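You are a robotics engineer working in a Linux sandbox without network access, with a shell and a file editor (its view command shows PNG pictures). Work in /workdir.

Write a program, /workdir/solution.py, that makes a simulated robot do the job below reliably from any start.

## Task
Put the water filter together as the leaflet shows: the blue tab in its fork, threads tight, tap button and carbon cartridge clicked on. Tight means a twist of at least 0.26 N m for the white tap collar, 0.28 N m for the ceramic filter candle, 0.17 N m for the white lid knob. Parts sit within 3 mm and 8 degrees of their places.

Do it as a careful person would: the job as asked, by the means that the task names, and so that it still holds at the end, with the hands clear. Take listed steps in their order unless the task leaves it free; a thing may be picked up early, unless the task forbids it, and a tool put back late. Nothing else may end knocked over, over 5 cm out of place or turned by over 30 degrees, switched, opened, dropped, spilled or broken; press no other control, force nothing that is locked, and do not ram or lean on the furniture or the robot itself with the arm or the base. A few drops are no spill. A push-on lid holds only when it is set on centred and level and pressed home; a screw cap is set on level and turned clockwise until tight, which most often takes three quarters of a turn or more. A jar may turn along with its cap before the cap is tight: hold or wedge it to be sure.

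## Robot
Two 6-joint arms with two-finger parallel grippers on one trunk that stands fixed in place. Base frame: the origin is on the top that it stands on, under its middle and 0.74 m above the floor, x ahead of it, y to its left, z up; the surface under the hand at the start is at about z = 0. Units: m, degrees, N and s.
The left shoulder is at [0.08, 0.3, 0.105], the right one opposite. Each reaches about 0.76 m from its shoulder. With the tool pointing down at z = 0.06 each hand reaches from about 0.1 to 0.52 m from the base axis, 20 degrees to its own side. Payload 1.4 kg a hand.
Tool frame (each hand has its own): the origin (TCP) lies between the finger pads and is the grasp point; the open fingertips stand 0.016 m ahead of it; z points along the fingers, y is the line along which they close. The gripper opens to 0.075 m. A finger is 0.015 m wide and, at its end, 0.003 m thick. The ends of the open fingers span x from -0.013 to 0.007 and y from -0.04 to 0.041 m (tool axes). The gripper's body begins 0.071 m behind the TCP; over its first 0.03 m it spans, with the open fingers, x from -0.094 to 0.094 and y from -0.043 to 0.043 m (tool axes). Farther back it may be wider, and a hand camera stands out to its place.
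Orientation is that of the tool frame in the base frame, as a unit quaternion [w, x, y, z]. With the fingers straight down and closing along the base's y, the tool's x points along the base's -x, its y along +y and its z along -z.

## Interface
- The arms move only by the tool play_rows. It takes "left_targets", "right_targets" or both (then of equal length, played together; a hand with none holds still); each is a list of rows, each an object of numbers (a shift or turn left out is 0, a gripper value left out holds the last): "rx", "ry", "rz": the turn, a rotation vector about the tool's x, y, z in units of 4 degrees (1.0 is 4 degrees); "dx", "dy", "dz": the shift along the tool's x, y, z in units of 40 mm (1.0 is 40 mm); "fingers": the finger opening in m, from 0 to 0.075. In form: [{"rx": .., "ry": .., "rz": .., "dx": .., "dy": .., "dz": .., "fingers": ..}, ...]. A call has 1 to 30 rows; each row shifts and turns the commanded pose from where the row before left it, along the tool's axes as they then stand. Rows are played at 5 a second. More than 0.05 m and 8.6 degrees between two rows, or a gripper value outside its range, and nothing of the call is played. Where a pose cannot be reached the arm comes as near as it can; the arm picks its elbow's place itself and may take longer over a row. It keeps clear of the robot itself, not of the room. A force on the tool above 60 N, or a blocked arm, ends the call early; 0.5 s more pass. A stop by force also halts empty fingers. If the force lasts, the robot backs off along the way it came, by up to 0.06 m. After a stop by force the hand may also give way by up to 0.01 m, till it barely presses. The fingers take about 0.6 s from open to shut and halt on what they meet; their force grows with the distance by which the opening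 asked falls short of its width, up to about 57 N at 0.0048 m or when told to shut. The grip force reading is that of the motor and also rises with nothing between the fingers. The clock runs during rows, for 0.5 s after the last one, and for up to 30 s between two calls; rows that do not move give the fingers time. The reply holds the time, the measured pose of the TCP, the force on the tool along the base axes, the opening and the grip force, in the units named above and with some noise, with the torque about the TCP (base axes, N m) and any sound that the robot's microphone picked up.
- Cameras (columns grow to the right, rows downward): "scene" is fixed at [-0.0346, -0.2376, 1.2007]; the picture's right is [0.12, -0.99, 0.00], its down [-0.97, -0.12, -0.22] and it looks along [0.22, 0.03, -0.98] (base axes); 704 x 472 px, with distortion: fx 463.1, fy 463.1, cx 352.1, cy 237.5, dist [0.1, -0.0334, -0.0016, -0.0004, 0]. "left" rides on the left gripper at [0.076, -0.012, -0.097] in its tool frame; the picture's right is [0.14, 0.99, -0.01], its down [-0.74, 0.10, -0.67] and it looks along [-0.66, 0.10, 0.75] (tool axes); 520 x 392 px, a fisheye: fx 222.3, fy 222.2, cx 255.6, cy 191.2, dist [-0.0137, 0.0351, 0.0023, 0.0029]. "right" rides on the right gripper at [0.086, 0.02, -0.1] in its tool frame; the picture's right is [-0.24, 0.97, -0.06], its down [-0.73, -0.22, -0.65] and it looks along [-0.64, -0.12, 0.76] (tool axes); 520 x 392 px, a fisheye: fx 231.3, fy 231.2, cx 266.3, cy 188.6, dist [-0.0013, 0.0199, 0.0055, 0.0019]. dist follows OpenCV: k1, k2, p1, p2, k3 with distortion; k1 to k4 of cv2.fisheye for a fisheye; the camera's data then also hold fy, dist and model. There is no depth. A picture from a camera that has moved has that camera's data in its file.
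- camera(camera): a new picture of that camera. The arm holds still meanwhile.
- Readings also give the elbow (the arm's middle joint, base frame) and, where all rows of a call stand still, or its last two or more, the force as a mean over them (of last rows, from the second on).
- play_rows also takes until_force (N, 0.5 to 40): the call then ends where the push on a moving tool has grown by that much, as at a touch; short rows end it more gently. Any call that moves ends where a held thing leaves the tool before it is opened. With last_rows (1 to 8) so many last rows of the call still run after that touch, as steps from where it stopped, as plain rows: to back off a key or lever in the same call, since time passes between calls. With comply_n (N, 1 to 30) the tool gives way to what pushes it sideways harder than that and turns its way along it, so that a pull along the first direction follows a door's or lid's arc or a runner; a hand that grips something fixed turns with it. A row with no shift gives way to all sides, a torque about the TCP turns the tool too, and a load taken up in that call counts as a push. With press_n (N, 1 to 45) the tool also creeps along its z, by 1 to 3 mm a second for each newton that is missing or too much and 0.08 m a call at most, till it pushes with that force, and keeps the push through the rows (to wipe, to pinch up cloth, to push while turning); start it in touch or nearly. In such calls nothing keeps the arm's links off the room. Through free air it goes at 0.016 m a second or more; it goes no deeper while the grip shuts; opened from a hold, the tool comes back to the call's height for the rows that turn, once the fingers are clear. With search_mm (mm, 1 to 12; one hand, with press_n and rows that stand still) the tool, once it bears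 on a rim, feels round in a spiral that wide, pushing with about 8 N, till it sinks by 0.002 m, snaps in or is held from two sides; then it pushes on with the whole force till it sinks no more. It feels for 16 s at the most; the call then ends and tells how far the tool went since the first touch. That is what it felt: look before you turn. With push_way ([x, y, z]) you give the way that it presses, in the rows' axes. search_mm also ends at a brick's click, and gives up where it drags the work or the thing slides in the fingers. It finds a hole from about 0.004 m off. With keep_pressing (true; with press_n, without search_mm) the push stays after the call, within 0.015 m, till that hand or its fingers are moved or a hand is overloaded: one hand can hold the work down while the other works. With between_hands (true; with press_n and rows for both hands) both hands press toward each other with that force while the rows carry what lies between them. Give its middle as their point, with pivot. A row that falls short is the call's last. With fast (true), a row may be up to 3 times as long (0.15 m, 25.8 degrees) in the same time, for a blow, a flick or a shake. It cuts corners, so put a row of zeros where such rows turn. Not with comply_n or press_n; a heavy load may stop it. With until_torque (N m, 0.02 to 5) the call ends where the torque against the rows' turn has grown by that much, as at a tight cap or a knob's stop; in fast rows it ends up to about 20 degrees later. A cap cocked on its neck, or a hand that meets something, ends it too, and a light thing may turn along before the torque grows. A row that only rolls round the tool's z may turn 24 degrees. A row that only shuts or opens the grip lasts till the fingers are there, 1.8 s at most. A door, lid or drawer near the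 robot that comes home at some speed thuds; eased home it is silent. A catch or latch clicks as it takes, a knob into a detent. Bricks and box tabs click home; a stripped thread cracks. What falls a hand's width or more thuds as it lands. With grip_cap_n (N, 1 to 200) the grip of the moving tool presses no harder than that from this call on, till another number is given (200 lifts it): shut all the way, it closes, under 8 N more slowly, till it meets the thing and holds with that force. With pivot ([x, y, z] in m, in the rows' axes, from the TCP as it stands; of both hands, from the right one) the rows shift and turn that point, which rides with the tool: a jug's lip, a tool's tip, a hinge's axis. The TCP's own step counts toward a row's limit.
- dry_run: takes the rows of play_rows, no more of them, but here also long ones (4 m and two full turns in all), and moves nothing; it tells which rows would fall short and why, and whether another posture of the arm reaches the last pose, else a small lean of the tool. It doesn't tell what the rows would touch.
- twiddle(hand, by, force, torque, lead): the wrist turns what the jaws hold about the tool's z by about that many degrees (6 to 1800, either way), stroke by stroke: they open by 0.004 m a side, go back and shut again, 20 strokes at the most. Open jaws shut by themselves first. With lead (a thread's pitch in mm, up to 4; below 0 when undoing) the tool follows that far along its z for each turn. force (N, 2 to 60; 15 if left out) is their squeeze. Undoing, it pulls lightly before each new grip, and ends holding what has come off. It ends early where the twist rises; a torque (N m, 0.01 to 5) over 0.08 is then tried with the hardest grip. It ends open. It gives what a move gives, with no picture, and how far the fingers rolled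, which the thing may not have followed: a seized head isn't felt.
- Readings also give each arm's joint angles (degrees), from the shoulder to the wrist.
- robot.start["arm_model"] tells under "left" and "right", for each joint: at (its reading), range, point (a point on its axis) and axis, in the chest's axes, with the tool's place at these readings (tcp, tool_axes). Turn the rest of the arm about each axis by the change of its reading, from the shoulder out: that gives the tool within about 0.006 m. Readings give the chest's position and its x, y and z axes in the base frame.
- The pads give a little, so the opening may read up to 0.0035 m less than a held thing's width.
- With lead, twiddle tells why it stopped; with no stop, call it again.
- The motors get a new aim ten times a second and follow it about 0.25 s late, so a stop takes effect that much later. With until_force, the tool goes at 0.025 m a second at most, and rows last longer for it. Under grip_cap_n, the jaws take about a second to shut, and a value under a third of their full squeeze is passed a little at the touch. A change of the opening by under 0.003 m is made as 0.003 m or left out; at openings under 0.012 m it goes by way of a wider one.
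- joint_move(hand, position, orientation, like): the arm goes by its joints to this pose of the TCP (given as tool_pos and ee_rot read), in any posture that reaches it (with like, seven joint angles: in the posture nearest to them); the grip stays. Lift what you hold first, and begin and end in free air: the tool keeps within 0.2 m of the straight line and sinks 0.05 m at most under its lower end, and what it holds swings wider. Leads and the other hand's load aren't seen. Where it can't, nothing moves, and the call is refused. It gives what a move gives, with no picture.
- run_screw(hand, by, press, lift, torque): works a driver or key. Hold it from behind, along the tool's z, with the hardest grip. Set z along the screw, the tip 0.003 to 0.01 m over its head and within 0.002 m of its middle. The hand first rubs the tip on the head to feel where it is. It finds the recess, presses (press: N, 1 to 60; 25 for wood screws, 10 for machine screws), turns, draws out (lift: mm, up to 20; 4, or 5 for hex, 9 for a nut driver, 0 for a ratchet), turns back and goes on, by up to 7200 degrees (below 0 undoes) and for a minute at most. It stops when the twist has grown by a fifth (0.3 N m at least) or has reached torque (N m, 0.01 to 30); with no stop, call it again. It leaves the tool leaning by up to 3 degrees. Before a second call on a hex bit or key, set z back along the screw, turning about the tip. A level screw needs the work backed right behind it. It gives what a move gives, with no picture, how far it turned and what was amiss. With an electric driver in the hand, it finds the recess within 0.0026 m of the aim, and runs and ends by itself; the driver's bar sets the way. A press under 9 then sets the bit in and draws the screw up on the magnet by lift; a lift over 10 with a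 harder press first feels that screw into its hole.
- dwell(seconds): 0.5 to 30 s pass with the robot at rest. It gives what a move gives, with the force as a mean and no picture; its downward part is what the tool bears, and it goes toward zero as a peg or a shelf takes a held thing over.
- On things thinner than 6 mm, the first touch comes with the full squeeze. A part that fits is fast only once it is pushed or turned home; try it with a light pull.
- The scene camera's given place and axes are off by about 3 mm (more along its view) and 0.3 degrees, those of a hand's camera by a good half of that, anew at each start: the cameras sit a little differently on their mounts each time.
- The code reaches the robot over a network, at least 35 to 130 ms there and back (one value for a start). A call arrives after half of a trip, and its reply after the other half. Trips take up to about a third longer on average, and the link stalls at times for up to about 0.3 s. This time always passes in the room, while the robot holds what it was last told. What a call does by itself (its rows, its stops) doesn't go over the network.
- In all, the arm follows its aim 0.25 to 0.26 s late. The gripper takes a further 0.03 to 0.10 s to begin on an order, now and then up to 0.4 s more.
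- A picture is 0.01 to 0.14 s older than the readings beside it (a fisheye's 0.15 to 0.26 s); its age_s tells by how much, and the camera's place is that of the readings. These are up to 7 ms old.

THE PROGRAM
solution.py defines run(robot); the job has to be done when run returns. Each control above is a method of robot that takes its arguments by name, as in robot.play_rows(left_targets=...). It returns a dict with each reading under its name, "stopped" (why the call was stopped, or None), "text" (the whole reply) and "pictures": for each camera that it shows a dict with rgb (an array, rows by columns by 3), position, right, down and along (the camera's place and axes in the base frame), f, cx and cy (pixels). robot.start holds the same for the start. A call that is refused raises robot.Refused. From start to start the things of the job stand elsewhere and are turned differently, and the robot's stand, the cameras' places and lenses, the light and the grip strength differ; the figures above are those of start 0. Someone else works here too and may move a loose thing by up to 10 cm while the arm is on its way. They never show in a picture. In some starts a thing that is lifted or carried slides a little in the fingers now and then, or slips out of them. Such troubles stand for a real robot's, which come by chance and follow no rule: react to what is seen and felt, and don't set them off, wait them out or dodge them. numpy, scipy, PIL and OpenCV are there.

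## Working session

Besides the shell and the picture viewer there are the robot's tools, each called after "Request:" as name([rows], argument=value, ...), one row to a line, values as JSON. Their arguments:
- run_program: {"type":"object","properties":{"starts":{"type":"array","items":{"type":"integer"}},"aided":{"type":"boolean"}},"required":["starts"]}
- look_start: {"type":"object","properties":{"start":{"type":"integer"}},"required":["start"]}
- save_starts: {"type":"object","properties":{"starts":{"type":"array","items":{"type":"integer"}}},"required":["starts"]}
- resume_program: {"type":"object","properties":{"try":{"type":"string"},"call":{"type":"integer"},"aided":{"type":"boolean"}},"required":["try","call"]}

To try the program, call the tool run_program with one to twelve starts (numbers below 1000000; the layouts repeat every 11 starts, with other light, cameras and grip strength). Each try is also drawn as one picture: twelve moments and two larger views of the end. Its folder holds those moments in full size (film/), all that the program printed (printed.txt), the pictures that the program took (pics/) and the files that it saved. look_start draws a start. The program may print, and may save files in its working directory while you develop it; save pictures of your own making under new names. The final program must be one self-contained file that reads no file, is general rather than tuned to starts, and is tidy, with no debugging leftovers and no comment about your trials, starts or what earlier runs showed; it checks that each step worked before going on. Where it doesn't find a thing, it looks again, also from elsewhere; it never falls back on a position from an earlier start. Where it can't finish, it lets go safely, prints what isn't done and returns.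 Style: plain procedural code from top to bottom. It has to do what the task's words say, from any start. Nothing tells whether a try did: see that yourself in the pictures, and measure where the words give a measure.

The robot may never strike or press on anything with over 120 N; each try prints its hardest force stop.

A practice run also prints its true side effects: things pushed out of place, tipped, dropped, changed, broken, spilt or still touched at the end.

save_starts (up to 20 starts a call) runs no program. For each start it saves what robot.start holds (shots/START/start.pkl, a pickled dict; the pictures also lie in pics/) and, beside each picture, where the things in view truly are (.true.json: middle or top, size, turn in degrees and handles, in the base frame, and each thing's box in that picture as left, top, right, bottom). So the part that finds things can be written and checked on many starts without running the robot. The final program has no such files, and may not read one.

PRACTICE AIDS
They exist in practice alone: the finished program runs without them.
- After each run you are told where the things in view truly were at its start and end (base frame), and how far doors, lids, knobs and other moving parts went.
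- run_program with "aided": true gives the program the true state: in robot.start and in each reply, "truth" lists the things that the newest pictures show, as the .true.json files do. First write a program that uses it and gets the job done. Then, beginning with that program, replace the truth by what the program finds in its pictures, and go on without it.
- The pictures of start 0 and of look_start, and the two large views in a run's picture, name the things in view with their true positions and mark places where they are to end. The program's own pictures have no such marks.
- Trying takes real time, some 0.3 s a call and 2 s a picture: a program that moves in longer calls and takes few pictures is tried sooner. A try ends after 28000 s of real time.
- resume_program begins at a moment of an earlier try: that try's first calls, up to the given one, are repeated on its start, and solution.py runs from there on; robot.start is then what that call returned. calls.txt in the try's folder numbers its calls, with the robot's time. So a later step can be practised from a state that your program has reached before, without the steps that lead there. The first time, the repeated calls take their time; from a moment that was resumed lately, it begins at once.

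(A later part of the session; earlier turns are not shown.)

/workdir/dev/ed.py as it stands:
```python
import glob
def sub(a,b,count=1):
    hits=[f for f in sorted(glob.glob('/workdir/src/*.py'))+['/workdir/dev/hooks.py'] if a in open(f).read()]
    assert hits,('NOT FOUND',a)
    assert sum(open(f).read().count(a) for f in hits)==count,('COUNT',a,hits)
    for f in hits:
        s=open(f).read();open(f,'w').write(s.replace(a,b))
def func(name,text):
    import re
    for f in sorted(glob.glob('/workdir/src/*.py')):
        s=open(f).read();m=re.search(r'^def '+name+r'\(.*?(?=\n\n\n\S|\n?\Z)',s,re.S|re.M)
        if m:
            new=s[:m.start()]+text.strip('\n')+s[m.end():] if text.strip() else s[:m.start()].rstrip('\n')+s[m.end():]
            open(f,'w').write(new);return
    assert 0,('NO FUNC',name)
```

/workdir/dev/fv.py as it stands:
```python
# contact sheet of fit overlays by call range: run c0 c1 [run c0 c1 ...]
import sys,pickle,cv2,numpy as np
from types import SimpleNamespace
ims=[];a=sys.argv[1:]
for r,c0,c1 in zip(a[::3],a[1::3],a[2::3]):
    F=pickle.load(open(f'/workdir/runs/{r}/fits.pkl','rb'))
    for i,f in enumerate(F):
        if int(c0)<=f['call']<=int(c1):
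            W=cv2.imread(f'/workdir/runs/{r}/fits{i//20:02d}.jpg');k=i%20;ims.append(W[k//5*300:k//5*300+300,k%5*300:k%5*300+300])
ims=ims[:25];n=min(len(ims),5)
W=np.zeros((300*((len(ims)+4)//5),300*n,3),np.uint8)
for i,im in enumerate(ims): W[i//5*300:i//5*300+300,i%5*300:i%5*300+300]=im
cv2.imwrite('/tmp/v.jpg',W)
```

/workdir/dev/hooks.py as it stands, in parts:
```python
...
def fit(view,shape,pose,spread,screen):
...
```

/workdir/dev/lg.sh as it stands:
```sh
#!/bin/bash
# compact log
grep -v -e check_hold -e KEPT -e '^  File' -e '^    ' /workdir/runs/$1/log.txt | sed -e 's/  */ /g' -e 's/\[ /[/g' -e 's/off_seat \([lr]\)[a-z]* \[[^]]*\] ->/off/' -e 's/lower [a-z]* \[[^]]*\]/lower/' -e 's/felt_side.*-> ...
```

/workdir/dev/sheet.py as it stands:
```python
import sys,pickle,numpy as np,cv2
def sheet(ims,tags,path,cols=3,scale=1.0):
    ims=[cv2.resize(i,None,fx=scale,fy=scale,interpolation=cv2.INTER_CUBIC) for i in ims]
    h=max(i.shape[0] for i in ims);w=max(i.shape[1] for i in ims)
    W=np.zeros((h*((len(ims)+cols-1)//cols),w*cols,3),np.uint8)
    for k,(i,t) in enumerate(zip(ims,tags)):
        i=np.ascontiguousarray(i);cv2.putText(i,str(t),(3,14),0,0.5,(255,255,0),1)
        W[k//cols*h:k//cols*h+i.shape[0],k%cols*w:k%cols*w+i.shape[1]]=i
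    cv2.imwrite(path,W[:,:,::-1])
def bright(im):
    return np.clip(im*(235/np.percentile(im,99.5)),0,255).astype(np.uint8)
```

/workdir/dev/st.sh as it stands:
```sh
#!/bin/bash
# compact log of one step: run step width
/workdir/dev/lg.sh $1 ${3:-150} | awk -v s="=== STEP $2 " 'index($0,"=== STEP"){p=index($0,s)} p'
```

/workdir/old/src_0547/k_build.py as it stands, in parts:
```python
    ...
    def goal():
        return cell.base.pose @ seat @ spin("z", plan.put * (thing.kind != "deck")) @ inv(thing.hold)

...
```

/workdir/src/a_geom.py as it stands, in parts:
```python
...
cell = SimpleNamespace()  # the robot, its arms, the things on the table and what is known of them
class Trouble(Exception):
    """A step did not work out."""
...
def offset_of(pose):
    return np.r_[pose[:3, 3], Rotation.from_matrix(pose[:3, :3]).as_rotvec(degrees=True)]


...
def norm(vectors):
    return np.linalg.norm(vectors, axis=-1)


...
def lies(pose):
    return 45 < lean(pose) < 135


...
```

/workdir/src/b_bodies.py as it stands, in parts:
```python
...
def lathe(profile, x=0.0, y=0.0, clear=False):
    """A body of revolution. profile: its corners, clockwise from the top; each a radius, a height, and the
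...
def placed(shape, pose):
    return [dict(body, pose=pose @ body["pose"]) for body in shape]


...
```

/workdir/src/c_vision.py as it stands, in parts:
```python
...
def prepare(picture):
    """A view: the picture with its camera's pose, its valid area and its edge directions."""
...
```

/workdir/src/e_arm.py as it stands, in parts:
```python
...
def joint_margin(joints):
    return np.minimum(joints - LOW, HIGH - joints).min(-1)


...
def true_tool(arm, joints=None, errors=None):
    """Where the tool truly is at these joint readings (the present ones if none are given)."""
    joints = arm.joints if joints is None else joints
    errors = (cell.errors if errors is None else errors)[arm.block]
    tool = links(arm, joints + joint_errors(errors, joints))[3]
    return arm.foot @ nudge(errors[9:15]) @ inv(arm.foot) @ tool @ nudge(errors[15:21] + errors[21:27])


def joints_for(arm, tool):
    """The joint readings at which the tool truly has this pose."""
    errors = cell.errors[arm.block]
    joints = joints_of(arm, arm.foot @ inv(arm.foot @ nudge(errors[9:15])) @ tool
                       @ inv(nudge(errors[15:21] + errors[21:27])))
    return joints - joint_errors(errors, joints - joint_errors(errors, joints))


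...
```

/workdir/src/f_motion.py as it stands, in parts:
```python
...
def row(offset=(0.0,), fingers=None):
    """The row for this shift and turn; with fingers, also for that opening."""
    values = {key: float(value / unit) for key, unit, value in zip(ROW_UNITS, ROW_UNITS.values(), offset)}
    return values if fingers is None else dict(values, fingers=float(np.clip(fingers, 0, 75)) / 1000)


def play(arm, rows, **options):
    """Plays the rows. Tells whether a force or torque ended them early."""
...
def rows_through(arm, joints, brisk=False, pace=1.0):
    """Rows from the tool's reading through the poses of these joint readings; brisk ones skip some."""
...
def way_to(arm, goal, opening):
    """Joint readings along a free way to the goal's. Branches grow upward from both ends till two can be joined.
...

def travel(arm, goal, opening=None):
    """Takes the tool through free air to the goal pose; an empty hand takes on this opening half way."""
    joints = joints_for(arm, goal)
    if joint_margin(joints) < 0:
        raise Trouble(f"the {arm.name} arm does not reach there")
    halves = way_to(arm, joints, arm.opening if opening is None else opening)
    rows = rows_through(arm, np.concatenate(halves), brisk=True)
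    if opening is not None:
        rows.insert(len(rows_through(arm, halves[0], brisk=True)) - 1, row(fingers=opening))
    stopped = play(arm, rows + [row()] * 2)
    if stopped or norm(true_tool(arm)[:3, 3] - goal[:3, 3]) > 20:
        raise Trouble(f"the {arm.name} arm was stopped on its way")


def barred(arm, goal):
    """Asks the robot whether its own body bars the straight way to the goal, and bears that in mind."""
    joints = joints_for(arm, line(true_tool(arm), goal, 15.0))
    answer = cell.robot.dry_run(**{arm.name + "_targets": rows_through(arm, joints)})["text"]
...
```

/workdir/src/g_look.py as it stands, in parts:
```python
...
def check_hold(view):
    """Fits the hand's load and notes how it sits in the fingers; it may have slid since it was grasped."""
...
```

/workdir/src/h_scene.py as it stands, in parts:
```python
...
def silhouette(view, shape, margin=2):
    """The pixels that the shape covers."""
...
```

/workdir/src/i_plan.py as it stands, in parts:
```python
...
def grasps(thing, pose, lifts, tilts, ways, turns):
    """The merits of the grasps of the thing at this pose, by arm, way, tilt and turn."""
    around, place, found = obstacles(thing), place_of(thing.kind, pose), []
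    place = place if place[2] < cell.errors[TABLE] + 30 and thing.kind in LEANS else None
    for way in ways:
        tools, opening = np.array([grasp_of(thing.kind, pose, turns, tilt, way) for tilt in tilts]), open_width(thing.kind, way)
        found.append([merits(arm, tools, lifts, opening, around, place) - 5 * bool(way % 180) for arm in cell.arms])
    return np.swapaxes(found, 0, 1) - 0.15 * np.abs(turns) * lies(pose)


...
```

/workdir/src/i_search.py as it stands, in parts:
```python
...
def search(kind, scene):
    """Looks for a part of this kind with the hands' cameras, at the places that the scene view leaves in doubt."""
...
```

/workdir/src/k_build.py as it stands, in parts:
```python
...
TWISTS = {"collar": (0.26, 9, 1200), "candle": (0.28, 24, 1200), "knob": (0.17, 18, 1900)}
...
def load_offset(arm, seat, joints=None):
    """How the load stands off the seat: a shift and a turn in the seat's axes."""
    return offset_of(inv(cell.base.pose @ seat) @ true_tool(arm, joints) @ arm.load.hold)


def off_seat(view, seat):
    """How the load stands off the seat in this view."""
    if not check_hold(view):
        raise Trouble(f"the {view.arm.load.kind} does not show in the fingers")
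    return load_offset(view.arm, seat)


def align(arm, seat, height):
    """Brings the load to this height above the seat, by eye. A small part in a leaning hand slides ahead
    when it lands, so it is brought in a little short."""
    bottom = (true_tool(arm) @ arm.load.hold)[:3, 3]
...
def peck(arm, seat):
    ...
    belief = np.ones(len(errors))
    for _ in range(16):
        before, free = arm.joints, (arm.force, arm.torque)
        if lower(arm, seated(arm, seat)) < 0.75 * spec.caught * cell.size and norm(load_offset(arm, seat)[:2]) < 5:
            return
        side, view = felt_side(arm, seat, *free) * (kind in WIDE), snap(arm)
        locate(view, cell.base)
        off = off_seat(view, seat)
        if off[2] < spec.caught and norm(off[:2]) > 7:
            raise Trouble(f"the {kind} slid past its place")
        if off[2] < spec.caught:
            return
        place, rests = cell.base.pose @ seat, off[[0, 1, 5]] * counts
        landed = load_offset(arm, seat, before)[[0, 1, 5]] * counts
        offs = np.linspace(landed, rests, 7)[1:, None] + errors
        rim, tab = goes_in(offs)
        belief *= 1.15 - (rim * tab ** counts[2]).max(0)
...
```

```bash
cd /workdir && dev/st.sh 070_start30 5 170 | grep -vE "barred|side|bear" | head -40; dev/st.sh 070_start25 6 400 | grep -E '^\S+ (grip|off|set_down|side)' | sed -E 's/F\[.*T\[[^]]*\]//; s/^\S+ //; s/off_seat view \[[^]]*\] -> //' | tr '\n' ' '
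```

```text
[311|578] === STEP 5 ('carbon', 0)
[311|578] next_carry carbon [384.8 31. 63.4] -> (carbon[332. 394. -5.] plan(left w0 t12 20>70 sFalse m34) None)
[313|583] examine view carbon[332. 394. -5.] [331.9 394.5 -4.6] 15 -> fit(0.18 v4.1 l90)
carbon: the carbon is not where it was seen
[370|675] survey -> view missing []
[370|675] next_carry carbon [384.8 31. 63.4] -> (carbon[303. 321. -5.] plan(left w0 t12 10>70 sFalse m34) None)
[373|688] examine view carbon[303. 319. -5.] [302.9 319.1 -4.9] 5 -> fit(0.56 v0.4 l0)
[376|691] go_above carbon[303. 319. -5.] plan(left w0 t12 10>70 sFalse m34) -> True
[379|695] grip left carbon 0 -> None F[-0.2 0.1 -0.1] T[0.03, 0.0, 0.0] o47.6 z18.2
[382|700] off_seat view [0. 0. 76.6] -> [-0.2 4.8 25. 0.1 2.9 0.1]
[384|702] off_seat view [0. 0. 76.6] -> [0.9 -3.1 14.1 0.5 -10.7 0.2]
carbon: the carbon has slid too far in the fingers
[390|716] survey -> view missing []
[397|731] lower -> 3.9 F[0.9 -1.4 5. ] T[0.08, 0.12, -0.02] o47.5 z17.0
[400|734] set_down left [180. 0. -5.1] -60.0 -> None
[400|734] next_carry carbon [385.1 30.5 62.9] -> (carbon[178. -0. -5.] plan(left w0 t12 -70>70 sFalse m34) None)
[403|738] examine view carbon[177. 0. -5.] [177.4 0.1 -5.2] 5 -> fit(0.51 v0.0 l0)
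[404|738] go_above carbon[177. 0. -5.] plan(left w0 t12 -70>70 sFalse m34) -> True
[409|746] grip left carbon 0 -> None F[0.3 -0.2 0.2] T[0.0, 0.03, 0.01] o46.7 z18.4
[412|751] off_seat view [0. 0. 76.6] -> [0.7 -0.2 26.7 0.8 2.7 0. ]
[414|754] off_seat view [0. 0. 76.6] -> [2.1 -2. 13.7 -0.6 -10.8 0.2]
carbon: the carbon has slid too far in the fingers
[420|766] survey -> view missing []
[427|782] lower -> 5.6 F[0.6 -1.3 4.7] T[0.07, 0.07, 0.01] o46.7 z18.6
[430|785] set_down left [180. 0. -5.2] -60.0 -> None
[430|785] next_carry carbon [385.7 31.4 62.9] -> (carbon[178. 0. -5.] plan(left w0 t12 -70>70 sFalse m34) None)
[433|789] examine view carbon[178. 1. -5.] [177.7 0.6 -5.3] 5 -> fit(0.51 v0.1 l0)
[434|789] go_above carbon[178. 1. -5.] plan(left w0 t12 -70>70 sFalse m34) -> True
[436|795] grip left carbon 0 -> None F[0.6 -0.7 2.5] T[0.04, 0.06, 0.03] o46.9 z18.3
[439|800] off_seat view [0. 0. 76.6] -> [1.4 2.2 25.2 0. 1.7 -0.4]
[441|802] off_seat view [0. 0. 76.6] -> [-0.5 -2.8 15.2 0. 0.1 0.4]
[443|804] off_seat view [0. 0. 76.6] -> [-0.2 0.5 14.7 -0.1 0.1 -0. ]
[445|809] lower -> 5.5 F[1.6 -1.6 4.5] T[-0.02, 0.04, 0.01] o46.9 z92.2
[445|809] IN by readings [-0.2 0.3 6.2 -0.2 -0. -0. ]
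[447|812] best_hand fn (8 14 20 28 36 44) (0 27.5) 9 False -> (left 20 70.0 0.0)
[455|822] lower 5 -> 4.2 F[-0.2 0.4 6.5] T[-0.02, 0.0, 0.0] o5.2 z110.3
[456|822] >> heard: snap | heard=snap
[459|826] seat_check left carbon [0. 0. 76.6] -> [-0. -0.5 -1.5 5.8 -1.6 0. ]
[459|826] base est [385.6 31.1 -5.3] -108.6 size 0.890 true [360. 33. 50.] tilt 0 yaw -108.0 [-0.008, 0.108] [(([383., 33., 76.]), 3, 134.0, [0.061, 0.091])]
grip left deck 0 -> None  o15.2 z37.2 [0.3 -1. 25.8 0.4 0.4 -1. ] [-1.5 0.1 20.6 -0.3 0.3 0.1] [-0.3 -0.5 18.8 0. 0. 0.2] side [1. 0.3] [3.2 2.2 5.3 0.7 -1.7 0.3] side [1. 0.4] [4.6 1.6 4.3 1.2 -2.5 -0.9] side [0.8 0.6] [4. 0.9 4.3 1.4 -2.7 0.9] side [1. 0.2] [-4.7 -2.7 7.6 0.4 -0.4 -0.5] side [0.9 0. ] [3.3 2.3 5.9 0.5 -1.6 0.6] side [0.9 0.5] [5.2 2. 4.7 1. -2.4 -0.7] side [0. -0.] [3.4 1.5 4.4 1.3 -2.7 -0.3] side [-0.9 -0.5] [-4.6 -2.3 7.6 0.3 -0.3 -0.2] side [0.6 0.8] [2.5 2.6 6.4 0.4 -1.3 -0.1] side [1. -0.2] [4.6 1.3 4.6 0.9 -2.3 -0.4] side [-0.8 -0.5] [-3.9 -2.4 7.3 0.1 -0.4 0.2] side [1. 0.4] [2.4 2.2 6.1 0.2 -1.3 0.1] side [1. 0.1] [2.2 1.4 5.6 0.3 -1.5 -0.4] side [1. -0.1] [1.7 1.1 4.5 0.7 -2.2 -0.1] side [1.1 -0.1] [-5.3 -0.1 7.4 0.3 -0.3 -0.1] side [0.4 0.1] [2.3 3.1 6. 0.7 -1.4 0.2] set_down left [620. 400. 0.3] 0.0 -> None grip left deck 0 -> None  o15.2 z37.8 [-5.3 2.1 23.8 1.2 0.7 -0.3] [1.7 -1.4 23.1 -0.4 0.1 0. ] [0.4 0.4 19. 0.1 -0.1 -0.1] 
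```

```bash
cd /workdir && cat > /tmp/st.py <<'E'
import glob,re,collections,numpy as np
R=collections.defaultdict(list);IN=collections.defaultdict(list)
for f in sorted(glob.glob('/workdir/runs/0[5-7]*/log.txt')):
    L=open(f).read().split('\n');kind=None
    for i,l in enumerate(L):
        m=re.search(r"=== STEP \d+ \('(\w+)",l)
        if m: kind=m[1]
        m=re.search(r'go_above (\w+).*plan\(\w+ w(-?\d+) t(-?\d+) (-?\d+)>.*True',l)
        if m:
            nxt=[x for x in L[i+1:i+60]];k=next((j for j,x in enumerate(nxt) if re.search('next_carry|IN by|set_down',x)),60)
            slip=any('slipped' in x or 'come along' in x for x in nxt[:k])
            R[(m[1],)+((abs(int(m[4])),int(m[2])%180>0) if m[1]=='candle' else ())].append((slip,f[14:26]))
        m=re.search(r'IN by readings \[(.*)\]',l)
        if m: v=np.array(m[1].split(),float);IN[kind].append(round(float(np.hypot(*v[:2])),1))
for k,v in sorted(R.items()): print(k,len(v),[f for s,f in v if s])
for k,v in IN.items(): print(k,len(v),sorted(v)[-8:])
E
python3 /tmp/st.py; python3 dev/fv.py 070_start30 382 384 070_start30 412 414 070_start30 441 441
```

```text
('button',) 23 []
('candle', 0, False) 40 []
('candle', 0, True) 2 []
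('candle', 12, False) 18 ['057_start4/l']
('candle', 12, True) 2 ['070_start25/']
('candle', 24, False) 11 ['057_start0/l', '070_start25/', '070_start25/']
('candle', 24, True) 1 []
('candle', 50, False) 1 []
('carbon',) 19 []
('collar',) 32 []
('deck',) 23 ['056_start0/l', '056_start4/l']
('knob',) 16 ['064_start21/']
('lid',) 19 ['057_start0/l', '069_start45/']
('mineral',) 31 []
('seal',) 56 ['057_start3/l', '061_start8/l', '063_start8/l']
('sleeve',) 46 []
('spindle',) 40 ['063_start8/l']
('tank',) 16 []
('washer',) 50 ['057_start0/l', '070_start21/']
spindle 24 [1.1, 1.2, 1.4, 1.4, 1.8, 1.9, 2.9, 8.6]
collar 22 [2.0, 2.1, 2.3, 2.3, 2.4, 2.5, 2.6, 2.9]
button 20 [0.7, 0.7, 0.8, 0.8, 0.8, 0.9, 1.0, 1.1]
mineral 17 [0.7, 0.7, 0.8, 0.9, 1.0, 1.1, 1.7, 1.8]
carbon 16 [0.7, 0.7, 0.8, 0.8, 1.2, 1.4, 1.4, 1.6]
deck 18 [1.1, 1.1, 1.1, 1.1, 1.4, 1.5, 1.7, 1.9]
washer 45 [1.0, 1.0, 1.0, 1.2, 1.4, 1.6, 1.7, 1.9]
candle 41 [3.6, 3.8, 3.9, 4.0, 4.0, 4.0, 6.3, 6.4]
sleeve 41 [4.1, 4.5, 4.5, 4.6, 4.7, 6.6, 8.8, 16.6]
tank 13 [1.1, 1.5, 1.7, 1.8, 2.4, 2.7, 3.0, 3.3]
lid 12 [1.6, 1.9, 1.9, 2.3, 2.4, 2.5, 2.8, 3.8]
knob 11 [1.1, 1.2, 1.2, 1.4, 1.4, 1.6, 1.8, 1.9]
```

View /tmp/v.jpg

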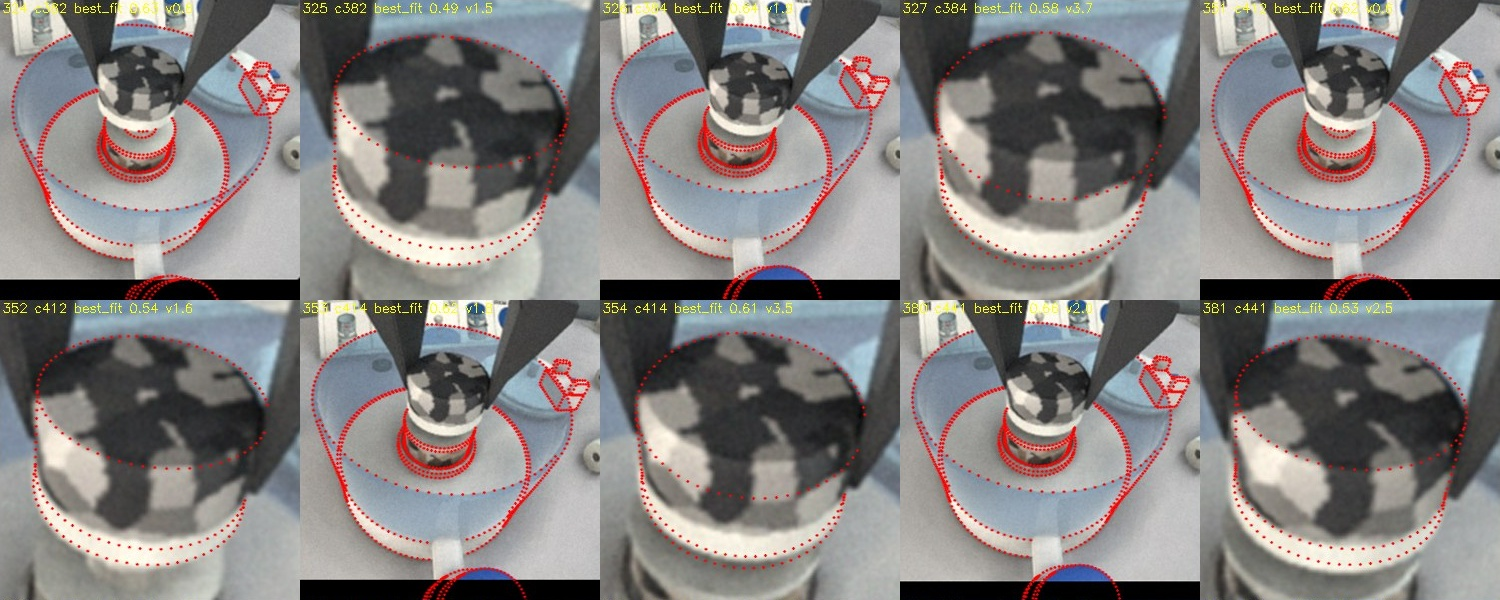

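```bash
cd /workdir && sed -i 's/s\/off_seat \\(\[lr\]\\)\[a-z\]\* /s\/off_seat [a-z]* /' dev/lg.sh; dev/st.sh 070_start25 16 230 | grep -vE "barred|side" | tail -22; grep -A22 "Traceback" runs/070_start25/log.txt | head -5; tail -8 runs/070_start25/calls.txt; for s in 7 8 9; do dev/st.sh 070_start30 $s 200 | grep -B6 -A9 -E "^(washer):"; dev/st.sh 070_start24 $s 200 | grep -B5 -A7 -E "^(washer):"; done
```

```text
[995|1828] next_carry tank [438.1 -36.9 119.3] -> (tank[475. 208. 0.] plan(right w0 t56 60>120 sFalse m34) None)
[1001|1845] go_above tank[471. 210. 0.] plan(right w0 t56 60>120 sFalse m34) -> True
[1006|1851] grip right tank 0 -> None F[1.3 1.7 1.1] T[0.09, -0.02, -0.01] o3.5 z107.8
[1013|1864] off [5.6 -1.4 42. -0.5 -1.2 -0. ]
[1015|1867] off [8.5 -13.7 31.8 -4.8 -2.6 -0.5]
tank: the tank does not show in the fingers
[1050|1929] survey -> view missing ['candle']
[1057|1950] lower -> 4.7 F[-0.5 -0.2 2.3] T[0.02, 0.06, 0.0] o2.3 z114.8
[1060|1953] set_down right [400. 220. 0.2] 60.0 -> None
[1060|1953] next_carry tank [439.1 -37.6 119.3] -> (tank[401. 224. 0.] plan(right w180 t56 50>100 sFalse m34) None)
[1066|1959] go_above tank[401. 226. 0.] plan(right w180 t56 50>100 sFalse m34) -> True
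[1071|1965] grip right tank 0 -> None F[-0.5 -0.7 0.1] T[0.06, -0.07, 0.05] o3.7 z106.8
[1078|1978] off [8.5 -1. 41.6 0.5 -1.1 0.7]
[1080|1981] off [11.2 -1.3 32.6 1.1 -3.6 0.2]
[1082|1985] off [14.9 0.8 30.4 1.9 -3.3 -0.6]
tank: the filter's base is not where it was seen
tank: the right arm was stopped on its way
[1123|2052] survey -> view missing []
tank: the right arm was stopped on its way
[1125|2065] FAILED tank Trouble('the tank could not be fitted')
[1125|2065] END failed ['candle', 'tank']
real 4184 cpu 355 {'play_rows': [403, 1050, 1094], 'camera': [307, 261, 0], 'dry_run': [28, 21, 0], 'play_rows+press': [103, 899, 214], 'play_rows+load': [213, 907, 562], 'play_rows+press+load': [73, 582, 204]}
1120 2046.5 s camera
1121 2048.8 s play_rows
1122 2048.8 s camera
1123 2052.1 s play_rows
1124 2062.8 s play_rows
1125 2064.8 s play_rows
1126 2067.2 s play_rows
1127 2073.8 s play_rows
[529|946] === STEP 9 ('washer', 2)
[529|946] next_carry washer [347.6 22.7 112.2] -> (washer[568. 40. -5.] None None)
[529|946] best_drag washer[568. 40. -5.] -> (left [-4.5 3.8 16.4] [-38.9 38.9 0. ])
[534|960] lower 2 -> 6.4 F[-0.5 0.2 4. ] T[-0.04, -0.03, -0.02] o0.0 z11.3
[537|967] drag washer[569. 41. -6.] -> None [(([396., 70., 114.]), 0, 69.0, [0.111, 0.116]), (([411., 1., 114.]), 0, 111.0, [0.111, 0.116]), (([535., 74., -5.]), 0, 99.0, [-0.008, -0.003])]
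washer: the washer lay where no hand could grip it
[544|980] survey -> view missing ['washer']
[547|990] look_at [536. 68. -5.5] -> view
[547|990] examine view washer [536. 68. -5.5] 11 -> fit(0.81 v0.5 l0)
[549|992] look_at [538. 72.9 -5.5] -> view
[549|992] examine view washer [538. 72.9 -5.5] 5 -> fit(0.81 v0.2 l0)
[549|992] search washer view -> None [('washer[538. 74. -6.]', 0)] true [(([396., 70., 114.]), 0, 69.0, [0.111, 0.116]), (([411., 1., 114.]), 0, 111.0, [0.111, 0.116]), (([535., 74., -5.]), 0, 99.0, [
[549|992] next_carry washer [347.5 22.6 112.2] -> (washer[538. 74. -6.] plan(left w0 t32 -40>70 sFalse m19) None)
[551|998] examine view washer[538. 74. -6.] [537.9 73.8 -5.6] 5 -> fit(0.76 v0.0 l0)
[552|998] barred left [534.7 76.5 11. ] -> False
[422|758] next_carry washer [351.5 56.1 117.1] -> (washer[255. -230. -1.] plan(right w0 t24 -20>150 sFalse m20) None)
[425|767] examine view washer[254. -231. -1.] [254.3 -230.8 -1.4] 5 -> fit(0.78 v0.0 l0)
[426|767] barred right [251.4 -229.7 15.3] -> False
[426|767] go_above washer[254. -231. -1.] plan(right w0 t24 -20>150 sFalse m20) -> True
[429|774] lower 3 -> 7.0 F[-0.4 -0.2 4. ] T[-0.07, 0.05, -0.02] o46.1 z16.3
washer: the fingers missed the washer
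[438|794] survey -> view missing []
[438|794] next_carry washer [351.5 56.2 117. ] -> (washer[254. -231. -1.] plan(right w0 t24 -20>150 sFalse m20) None)
[441|803] examine view washer[254. -231. -1.] [254.3 -230.9 -1.5] 5 -> fit(0.76 v0.0 l0)
[442|803] barred right [251.4 -229.8 15.2] -> False
[442|803] go_above washer[254. -231. -1.] plan(right w0 t24 -20>150 sFalse m20) -> True
[445|810] lower 3 -> 7.4 F[-1. 0.2 4.1] T[-0.1, 0.1, -0.02] o47.3 z16.6
[447|815] grip right washer 0 -> None F[-1. 0.1 5.5] T[-0.08, 0.01, 0.03] o28.9 z16.6
```

```bash
cd /workdir && python3 - <<'E'
exec(open('/workdir/dev/ed.py').read())
sub("- 0.15 * np.abs(turns) * lies(pose)","- 0.03 * turns ** 2 * lies(pose)")
sub("if off[2] < spec.caught and norm(off[:2]) > 7:","if off[2] < spec.caught and norm(off[:2]) > (5 if kind in TWISTS else 7):")
func('travel','''def travel(arm, goal, opening=None):
    """Takes the tool through free air to the goal pose; an empty hand takes on this opening half way.
    A heavy load on a long way needs a second go."""
    joints = joints_for(arm, goal)
    if joint_margin(joints) < 0:
        raise Trouble(f"the {arm.name} arm does not reach there")
    for _ in range(2):
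        halves = way_to(arm, joints, arm.opening if opening is None else opening)
        rows = rows_through(arm, np.concatenate(halves), brisk=True)
        if opening is not None:
            rows.insert(len(rows_through(arm, halves[0], brisk=True)) - 1, row(fingers=opening))
        if play(arm, rows + [row()] * 2):
            break
        if norm(true_tool(arm)[:3, 3] - goal[:3, 3]) < 20:
            return
    raise Trouble(f"the {arm.name} arm was stopped on its way")
''')
func('off_seat','''def off_seat(view, seat):
    """How the load stands off the seat in this view."""
    arm, load = view.arm, view.arm.load
    if load.kind == "carbon":  # the rim of the cartridge below is not to be taken for its own
        own, below = placed(load.shape, true_tool(arm) @ load.hold), placed(cell.built[-1:], cell.base.pose)
        view.field[silhouette(view, below, 3) & ~silhouette(view, own, 4)] = 0
    if not check_hold(view):
        raise Trouble(f"the {load.kind} does not show in the fingers")
    return load_offset(arm, seat)
''')
E
cat dev/lib.py | head -30; cat > /tmp/t2.py <<'E'
exec(open('/workdir/dev/lib.py').read())
import json
from PIL import Image
def pic(r,i):
    f=glob.glob(f'/workdir/runs/{r}/pics/{i:03d}_*.png')[0];d=json.load(open(f[:-3]+'json'));d['rgb']=np.array(Image.open(f))[...,:3];return d
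for r in ('070_start30','070_start21','070_start24','070_start25'):
    F=pickle.load(open(f'/workdir/runs/{r}/fits.pkl','rb'))
    for i,f in enumerate(F):
        if f['who']=='locate' and f['shape'][0]['id'][0]=='base': b=f
        if f['who']=='check_hold' and f['shape'][0]['id'][0]=='carbon' and b['pic']==f['pic']:
            v=prepare(pic(r,f['pic']));v.pose=f['cam'];o=[]
            for m in (0,1):
                if m: v.field[silhouette(v,placed(b['shape'][-1:],b['found'].pose),3)&~silhouette(v,placed(f['shape'],f['pose']),4)]=0
                g=fit(v,f['shape'],f['pose'],f['spread'],f['screen']);o+=[round(g.score,2),offset_of(inv(f['pose'])@g.pose)[3:5].round(1)]
            print(r,f['call'],round(f['found'].score,2),*o)
E
python3 /tmp/t2.py
```

```text
import sys,glob,pickle,json,time,os
for f in sorted(glob.glob('/workdir/src/[a-y]_*.py')): exec(compile(open(f).read(),f,'exec'))
np.set_printoptions(precision=2,suppress=True,linewidth=170)
sys.path.insert(0,'/workdir/dev')
from sheet import sheet,bright
def crop(v,items,size=380,margin=10,whole=False):
    px=[project(v,P,e[0],e[1])[0] for P,e in items];al=np.concatenate(px);al=al[sample(v.valid,al[None])[0]>0] if len(al) else al
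    if len(al)<3 or whole: al=np.array([[0,0],v.valid.shape[::-1]])
    c=(al.max(0)+al.min(0))/2;r=(al.max(0)-al.min(0)).max()/2+margin;z=size/2/r
    M=np.array([[-z,0,z*c[0]+size/2],[0,-z,z*c[1]+size/2]]) if v.model=='fisheye' else np.array([[z,0,-z*c[0]+size/2],[0,z,-z*c[1]+size/2]])
    im=cv2.warpAffine(np.clip(v.rgb*190,0,255).astype(np.uint8),M,(size,size),flags=cv2.INTER_CUBIC)
    for p,col in zip(px,[(255,0,0),(0,255,0),(255,255,0),(0,255,255)]*9):
        for u in p@M[:,:2].T+M[:,2]: cv2.circle(im,tuple(np.round(u*8).astype(int).tolist()),8,col,-1,cv2.LINE_AA,3)
    return imTraceback (most recent call last):
  File "/tmp/t2.py", line 11, in <module>
    v=prepare(pic(r,f['pic']));v.pose=f['cam'];o=[]
              ~~~^^^^^^^^^^^^
  File "/tmp/t2.py", line 5, in pic
    f=glob.glob(f'/workdir/runs/{r}/pics/{i:03d}_*.png')[0];d=json.load(open(f[:-3]+'json'));d['rgb']=np.array(Image.open(f))[...,:3];return d
      ~~~~~~~~~~~~~~~~~~~~~~~~~~~~~~~~~~~~~~~~~~~~~~~~~~^^^
IndexError: list index out of range
```

```bash
cd /workdir && ls runs/070_start30/pics | head -5; ls runs/070_start30/pics | wc -l; ls runs/070_start30/pics | tail -2; head -12 dev/pv.py
```

```text
000_left.json
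000_left.png
000_right.json
000_right.png
000_scene.json
532
994_left.json
994_left.png
# raw crops round the tap (or a base-frame point) for calls: run c0 c1 [x y z r]
exec(open('/workdir/dev/sp.py').read().split("if __name__=='__main__':\n    A=")[0])
r,c0,c1=sys.argv[1],int(sys.argv[2]),int(sys.argv[3]);pt=[float(x) for x in sys.argv[4:]] or [0,TAP_Y,85,45]
F=pickle.load(open(f'/workdir/runs/{r}/fits.pkl','rb'));PP=[p for p in pics(r) if '/000_' not in p];I=[];done=set()
for f in F:
    if c0<=f['call']<=c1 and f['who']=='locate' and f['shape'][0]['id'][0] in('base','deck','lid') and f['pic'] not in done:
        done.add(f['pic']);v=prepare(pic(PP[f['pic']-1]));v.pose=f['cam'];im=crop(v,apply(f['found'].pose,pt[:3]),r=pt[3],size=250);cv2.putText(im,str(f['call']),(2,14),0,0.5,(255,255,0),1);I.append(im)
I=I[:24];I+=[I[0]*0]*(-len(I)%6)
cv2.imwrite('/tmp/v.jpg',np.vstack([np.hstack(I[k:k+6]) for k in range(0,len(I),6)])[:,:,::-1])
```

```bash
cd /workdir && sed -i "s/pic(r,f\['pic'\])/pic(r,f['call'])/" /tmp/t2.py && python3 /tmp/t2.py 2>&1 | tail -32
```

```text
Traceback (most recent call last):
  File "/tmp/t2.py", line 11, in <module>
    v=prepare(pic(r,f['call']));v.pose=f['cam'];o=[]
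              ~~~^^^^^^^^^^^^^
  File "/tmp/t2.py", line 5, in pic
    f=glob.glob(f'/workdir/runs/{r}/pics/{i:03d}_*.png')[0];d=json.load(open(f[:-3]+'json'));d['rgb']=np.array(Image.open(f))[...,:3];return d
      ~~~~~~~~~~~~~~~~~~~~~~~~~~~~~~~~~~~~~~~~~~~~~~~~~~^^^
IndexError: list index out of range
```

```bash
cd /workdir && head -12 dev/sp.py; python3 - <<'E'
s=open('/tmp/t2.py').read()
s=s.replace("f=glob.glob(f'/workdir/runs/{r}/pics/{i:03d}_*.png')[0]","f=sorted(glob.glob(f'/workdir/runs/{r}/pics/*.png'),key=lambda p:int(p.split('/')[-1].split('_')[0]))[i+2]").replace("pic(r,f['call'])","pic(r,f['pic'])")
open('/tmp/t2.py','w').write(s)
E
python3 /tmp/t2.py 2>&1 | tail -32
```

```text
exec(open('/workdir/dev/ex.py').read().split("if __name__=='__main__':\n  R=")[0])
def getview(r,call):
    state(r+'/'+os.path.basename(sorted(glob.glob(f'/workdir/runs/{r}/s*.pkl'))[0]))
    F=pickle.load(open(f'/workdir/runs/{r}/fits.pkl','rb'));PP=[p for p in pics(r) if '/000_' not in p]
    f=[f for f in F if f['call']==call and f['who']=='examine'][0]
    v=prepare(pic(PP[f['pic']-1]));v.pose=f['cam'];cell.size=size_of(f['pose']);return v,f
def crop(v,c,items=(),r=45,size=360):
    c=to_pixels(v,apply(inv(v.pose),c));z=size/2/r
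    M=np.array([[-z,0,z*c[0]+size/2],[0,-z,z*c[1]+size/2]]) if v.model=='fisheye' else np.array([[z,0,-z*c[0]+size/2],[0,z,-z*c[1]+size/2]])
    im=cv2.warpAffine(np.clip(v.rgb*190,0,255).astype(np.uint8),M,(size,size),flags=cv2.INTER_CUBIC)
    for Q,e in items:
        for u in project(v,Q,e[0],e[1])[0]@M[:,:2].T+M[:,2]: cv2.circle(im,tuple(np.round(np.clip(u,-999,999)*8).astype(int).tolist()),8,(255,0,0),-1,cv2.LINE_AA,3)
070_start30 382 0.49 0.49 [-0.1  3.2] 0.49 [-0.1  3.2]
070_start30 384 0.58 0.58 [ 0.4 -8. ] 0.58 [ 0.4 -8. ]
070_start30 412 0.54 0.54 [0.7 2.9] 0.54 [0.6 2.9]
070_start30 414 0.61 0.61 [ 0.3 -7.9] 0.61 [ 0.3 -7.9]
070_start30 439 0.53 0.53 [0.  1.7] 0.5 [0.2 3.1]
070_start30 441 0.53 0.53 [-0.1  1.8] 0.53 [-0.1  1.8]
070_start30 443 0.55 0.55 [-0.1  1.9] 0.55 [-0.1  1.8]
070_start21 337 0.6 0.6 [-0.4  2.6] 0.61 [-0.3  2.6]
070_start21 339 0.63 0.63 [0.3 2.5] 0.63 [0.3 2.5]
070_start21 342 0.63 0.63 [0.4 2.5] 0.63 [0.4 2.5]
070_start24 321 0.57 0.57 [-0.5  2.9] 0.57 [-0.5  3. ]
070_start24 323 0.58 0.58 [-0.7  2.8] 0.58 [-0.6  2.8]
070_start24 325 0.58 0.58 [-0.7  2.8] 0.58 [-0.7  2.8]
070_start24 327 0.57 0.57 [1.1 2. ] 0.58 [-0.8  2.8]
070_start25 415 0.53 0.53 [0.1 2.3] 0.53 [0.1 2.3]
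070_start25 417 0.53 0.53 [-0.   2.2] 0.54 [0.5 1.6]
070_start25 419 0.52 0.52 [0.  2.2] 0.53 [0.1 2.2]
```

```bash
cd /workdir && cat > /tmp/t3.py <<'E'
exec(open('/tmp/t2.py').read().split("for r in (")[0])
D=[]
for r in ('070_start30','070_start21','070_start24','070_start25'):
    F=pickle.load(open(f'/workdir/runs/{r}/fits.pkl','rb'))
    for i,f in enumerate(F):
        if f['who']=='locate' and f['shape'][0]['id'][0]=='base': b=f
        if f['who']=='check_hold' and f['shape'][0]['id'][0]=='carbon' and b['pic']==f['pic']:
            v=prepare(pic(r,f['pic']));v.pose=f['cam'];D.append((v,f,b))
for rt,ht,hb in [(26.8,28.4,4.9),(26.8,29.6,4.9),(26.3,29.6,4.9),(26.3,30.6,4.9),(26.8,30.6,4.9),(25.6,29.6,4.9),(26.3,29.6,4.2),(26.3,29.6,5.6)]:
    S=[lathe([(0,ht,0),(rt,ht,1),(26.8,hb,1),(27.2,0,1),(0,0,0)])];o=[]
    for v,f,b in D:
        g=fit(v,S,f['pose'],f['spread'],f['screen']);o.append([g.score,norm(g.values),*offset_of(inv(f['pose'])@g.pose)])
    o=np.array(o);print(rt,ht,hb,np.median(o,0),o[:,6].round())
E
python3 /tmp/t3.py
```

```text
26.8 28.4 4.9 [ 0.57  1.48 -1.35 -0.03  0.31 -0.01  2.46  0.01] [ 3. -8.  3. -8.  2.  2.  2.  2.  3.  2.  3.  3.  3.  3.  2.  2.  2.]
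26.8 29.6 4.9 [ 0.55  2.45 -0.73 -0.15 -1.2  -0.04  0.83  0.01] [-6. -7.  3. -5. -5. -4. -5.  2.  2.  2.  1.  1.  1.  1.  2.  2. -4.]
26.3 29.6 4.9 [ 0.57  1.78 -0.71 -0.26 -1.    0.21  0.36  0.03] [-6. -7.  2. -6. -6. -4. -5.  2.  1.  2.  0.  0.  0.  2.  1.  1.  1.]
26.3 30.6 4.9 [ 0.52  2.11 -0.13  0.26 -2.06  0.2   1.01 -0.01] [-4. -5.  2. -3. -3. -3. -3.  1.  1.  1.  1.  2.  2.  2.  1.  1.  1.]
26.8 30.6 4.9 [ 0.53  2.54 -0.21  0.11 -2.54  0.4  -2.51  0.01] [-6. -6. -5. -4. -3. -3. -3.  2.  2.  2.  2.  2.  2.  2.  2. -4. -4.]
25.6 29.6 4.9 [ 0.54  0.92 -0.95  0.02 -0.24  0.11  0.55 -0.  ] [ 1. -8.  1. -4.  1. -4. -5.  0.  0.  1. -1.  1.  1.  1.  1.  0.  1.]
26.3 29.6 4.2 [ 0.54  2.43 -0.76 -0.21 -0.98  0.13 -3.03  0.03] [-5. -6. -5. -4. -4. -3. -4.  2.  1.  2.  0.  0.  0. -9.  1. -5.  1.]
26.3 29.6 5.6 [ 0.57  1.07 -1.11 -0.02 -0.54  0.22  1.55  0.  ] [ 2. -7.  2. -6.  2. -5. -6.  2.  1.  2.  2.  2.  2.  2.  1.  1.  1.]
```

```bash
cd /workdir && cat > /tmp/t4.py <<'E'
exec(open('/tmp/t3.py').read().split("for rt,ht")[0])
for m in (0,3):
  for v,f,b in D:
    if m: v.field[silhouette(v,placed(b['shape'][-1:],b['found'].pose),3)&~silhouette(v,placed(f['shape'],f['pose']),m)]=0
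  for rt,ht,hb,w in [(26.8,28.4,4.9,1),(26.1,29.3,5.3,1)]:
    for k in (0.35,3.5):
      S=[lathe([(0,ht,0),(rt,ht,1),(26.8,hb,1),(27.2,0,w),(0,0,0)])];o=[]
      for v,f,b in D:
        g=fit(v,S,f['pose'],f['spread']*([1,1,1,1,k,1,1] if k<1 else [k,1,k,1,k,1,1]),f['screen']);o.append([g.score-0.007*g.values@g.values,offset_of(inv(f['pose'])@g.pose)[4]])
      o=np.array(o);print(m,rt,k,(o[:,0]*100).round().astype(int),o[:,1].round().astype(int))
E
python3 /tmp/t4.py
```

```text
0 26.8 0.35 [47 51 44 41 46 46 47 59 61 61 49 52 50 46 43 49 48] [1 1 2 0 1 1 1 2 2 2 1 1 1 0 0 1 1]
0 26.8 3.5 [57 62 59 61 53 56 56 61 62 62 60 64 63 62 50 54 52] [-10 -10 -10 -10 -11  -7 -11   3   3   3 -22 -22 -22 -21   2  -9 -10]
0 26.1 0.35 [45 47 50 48 47 48 48 58 60 59 56 58 55 56 52 51 52] [1 1 1 1 1 2 2 1 1 1 1 1 1 1 1 1 1]
0 26.1 3.5 [52 55 57 60 57 60 61 59 61 61 55 60 62 59 53 53 56] [-13 -13  -9  -9 -10 -10 -10   1   1 -24 -19   0 -24 -14   1  -7  -6]
3 26.8 0.35 [47 50 50 40 46 45 46 59 61 60 49 51 50 52 43 49 48] [1 1 2 0 1 1 1 2 2 2 1 1 1 1 0 1 1]
3 26.8 3.5 [57 62 58 61 53 56 56 61 63 62 57 61 63 62 50 50 48] [-10 -10 -10 -10 -11 -10 -11   3   3   3 -20 -18 -22 -21   2   1   0]
3 26.1 0.35 [45 47 50 48 47 48 48 58 60 59 59 57 57 58 52 51 52] [1 1 1 1 1 2 2 1 1 1 0 1 1 1 1 1 1]
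3 26.1 3.5 [52 55 53 56 54 60 59 59 61 60 56 59 58 59 53 52 53] [-13 -13   2  -9 -11 -10 -10   1   1   1  -1  -1   0 -14   1   1   1]
```

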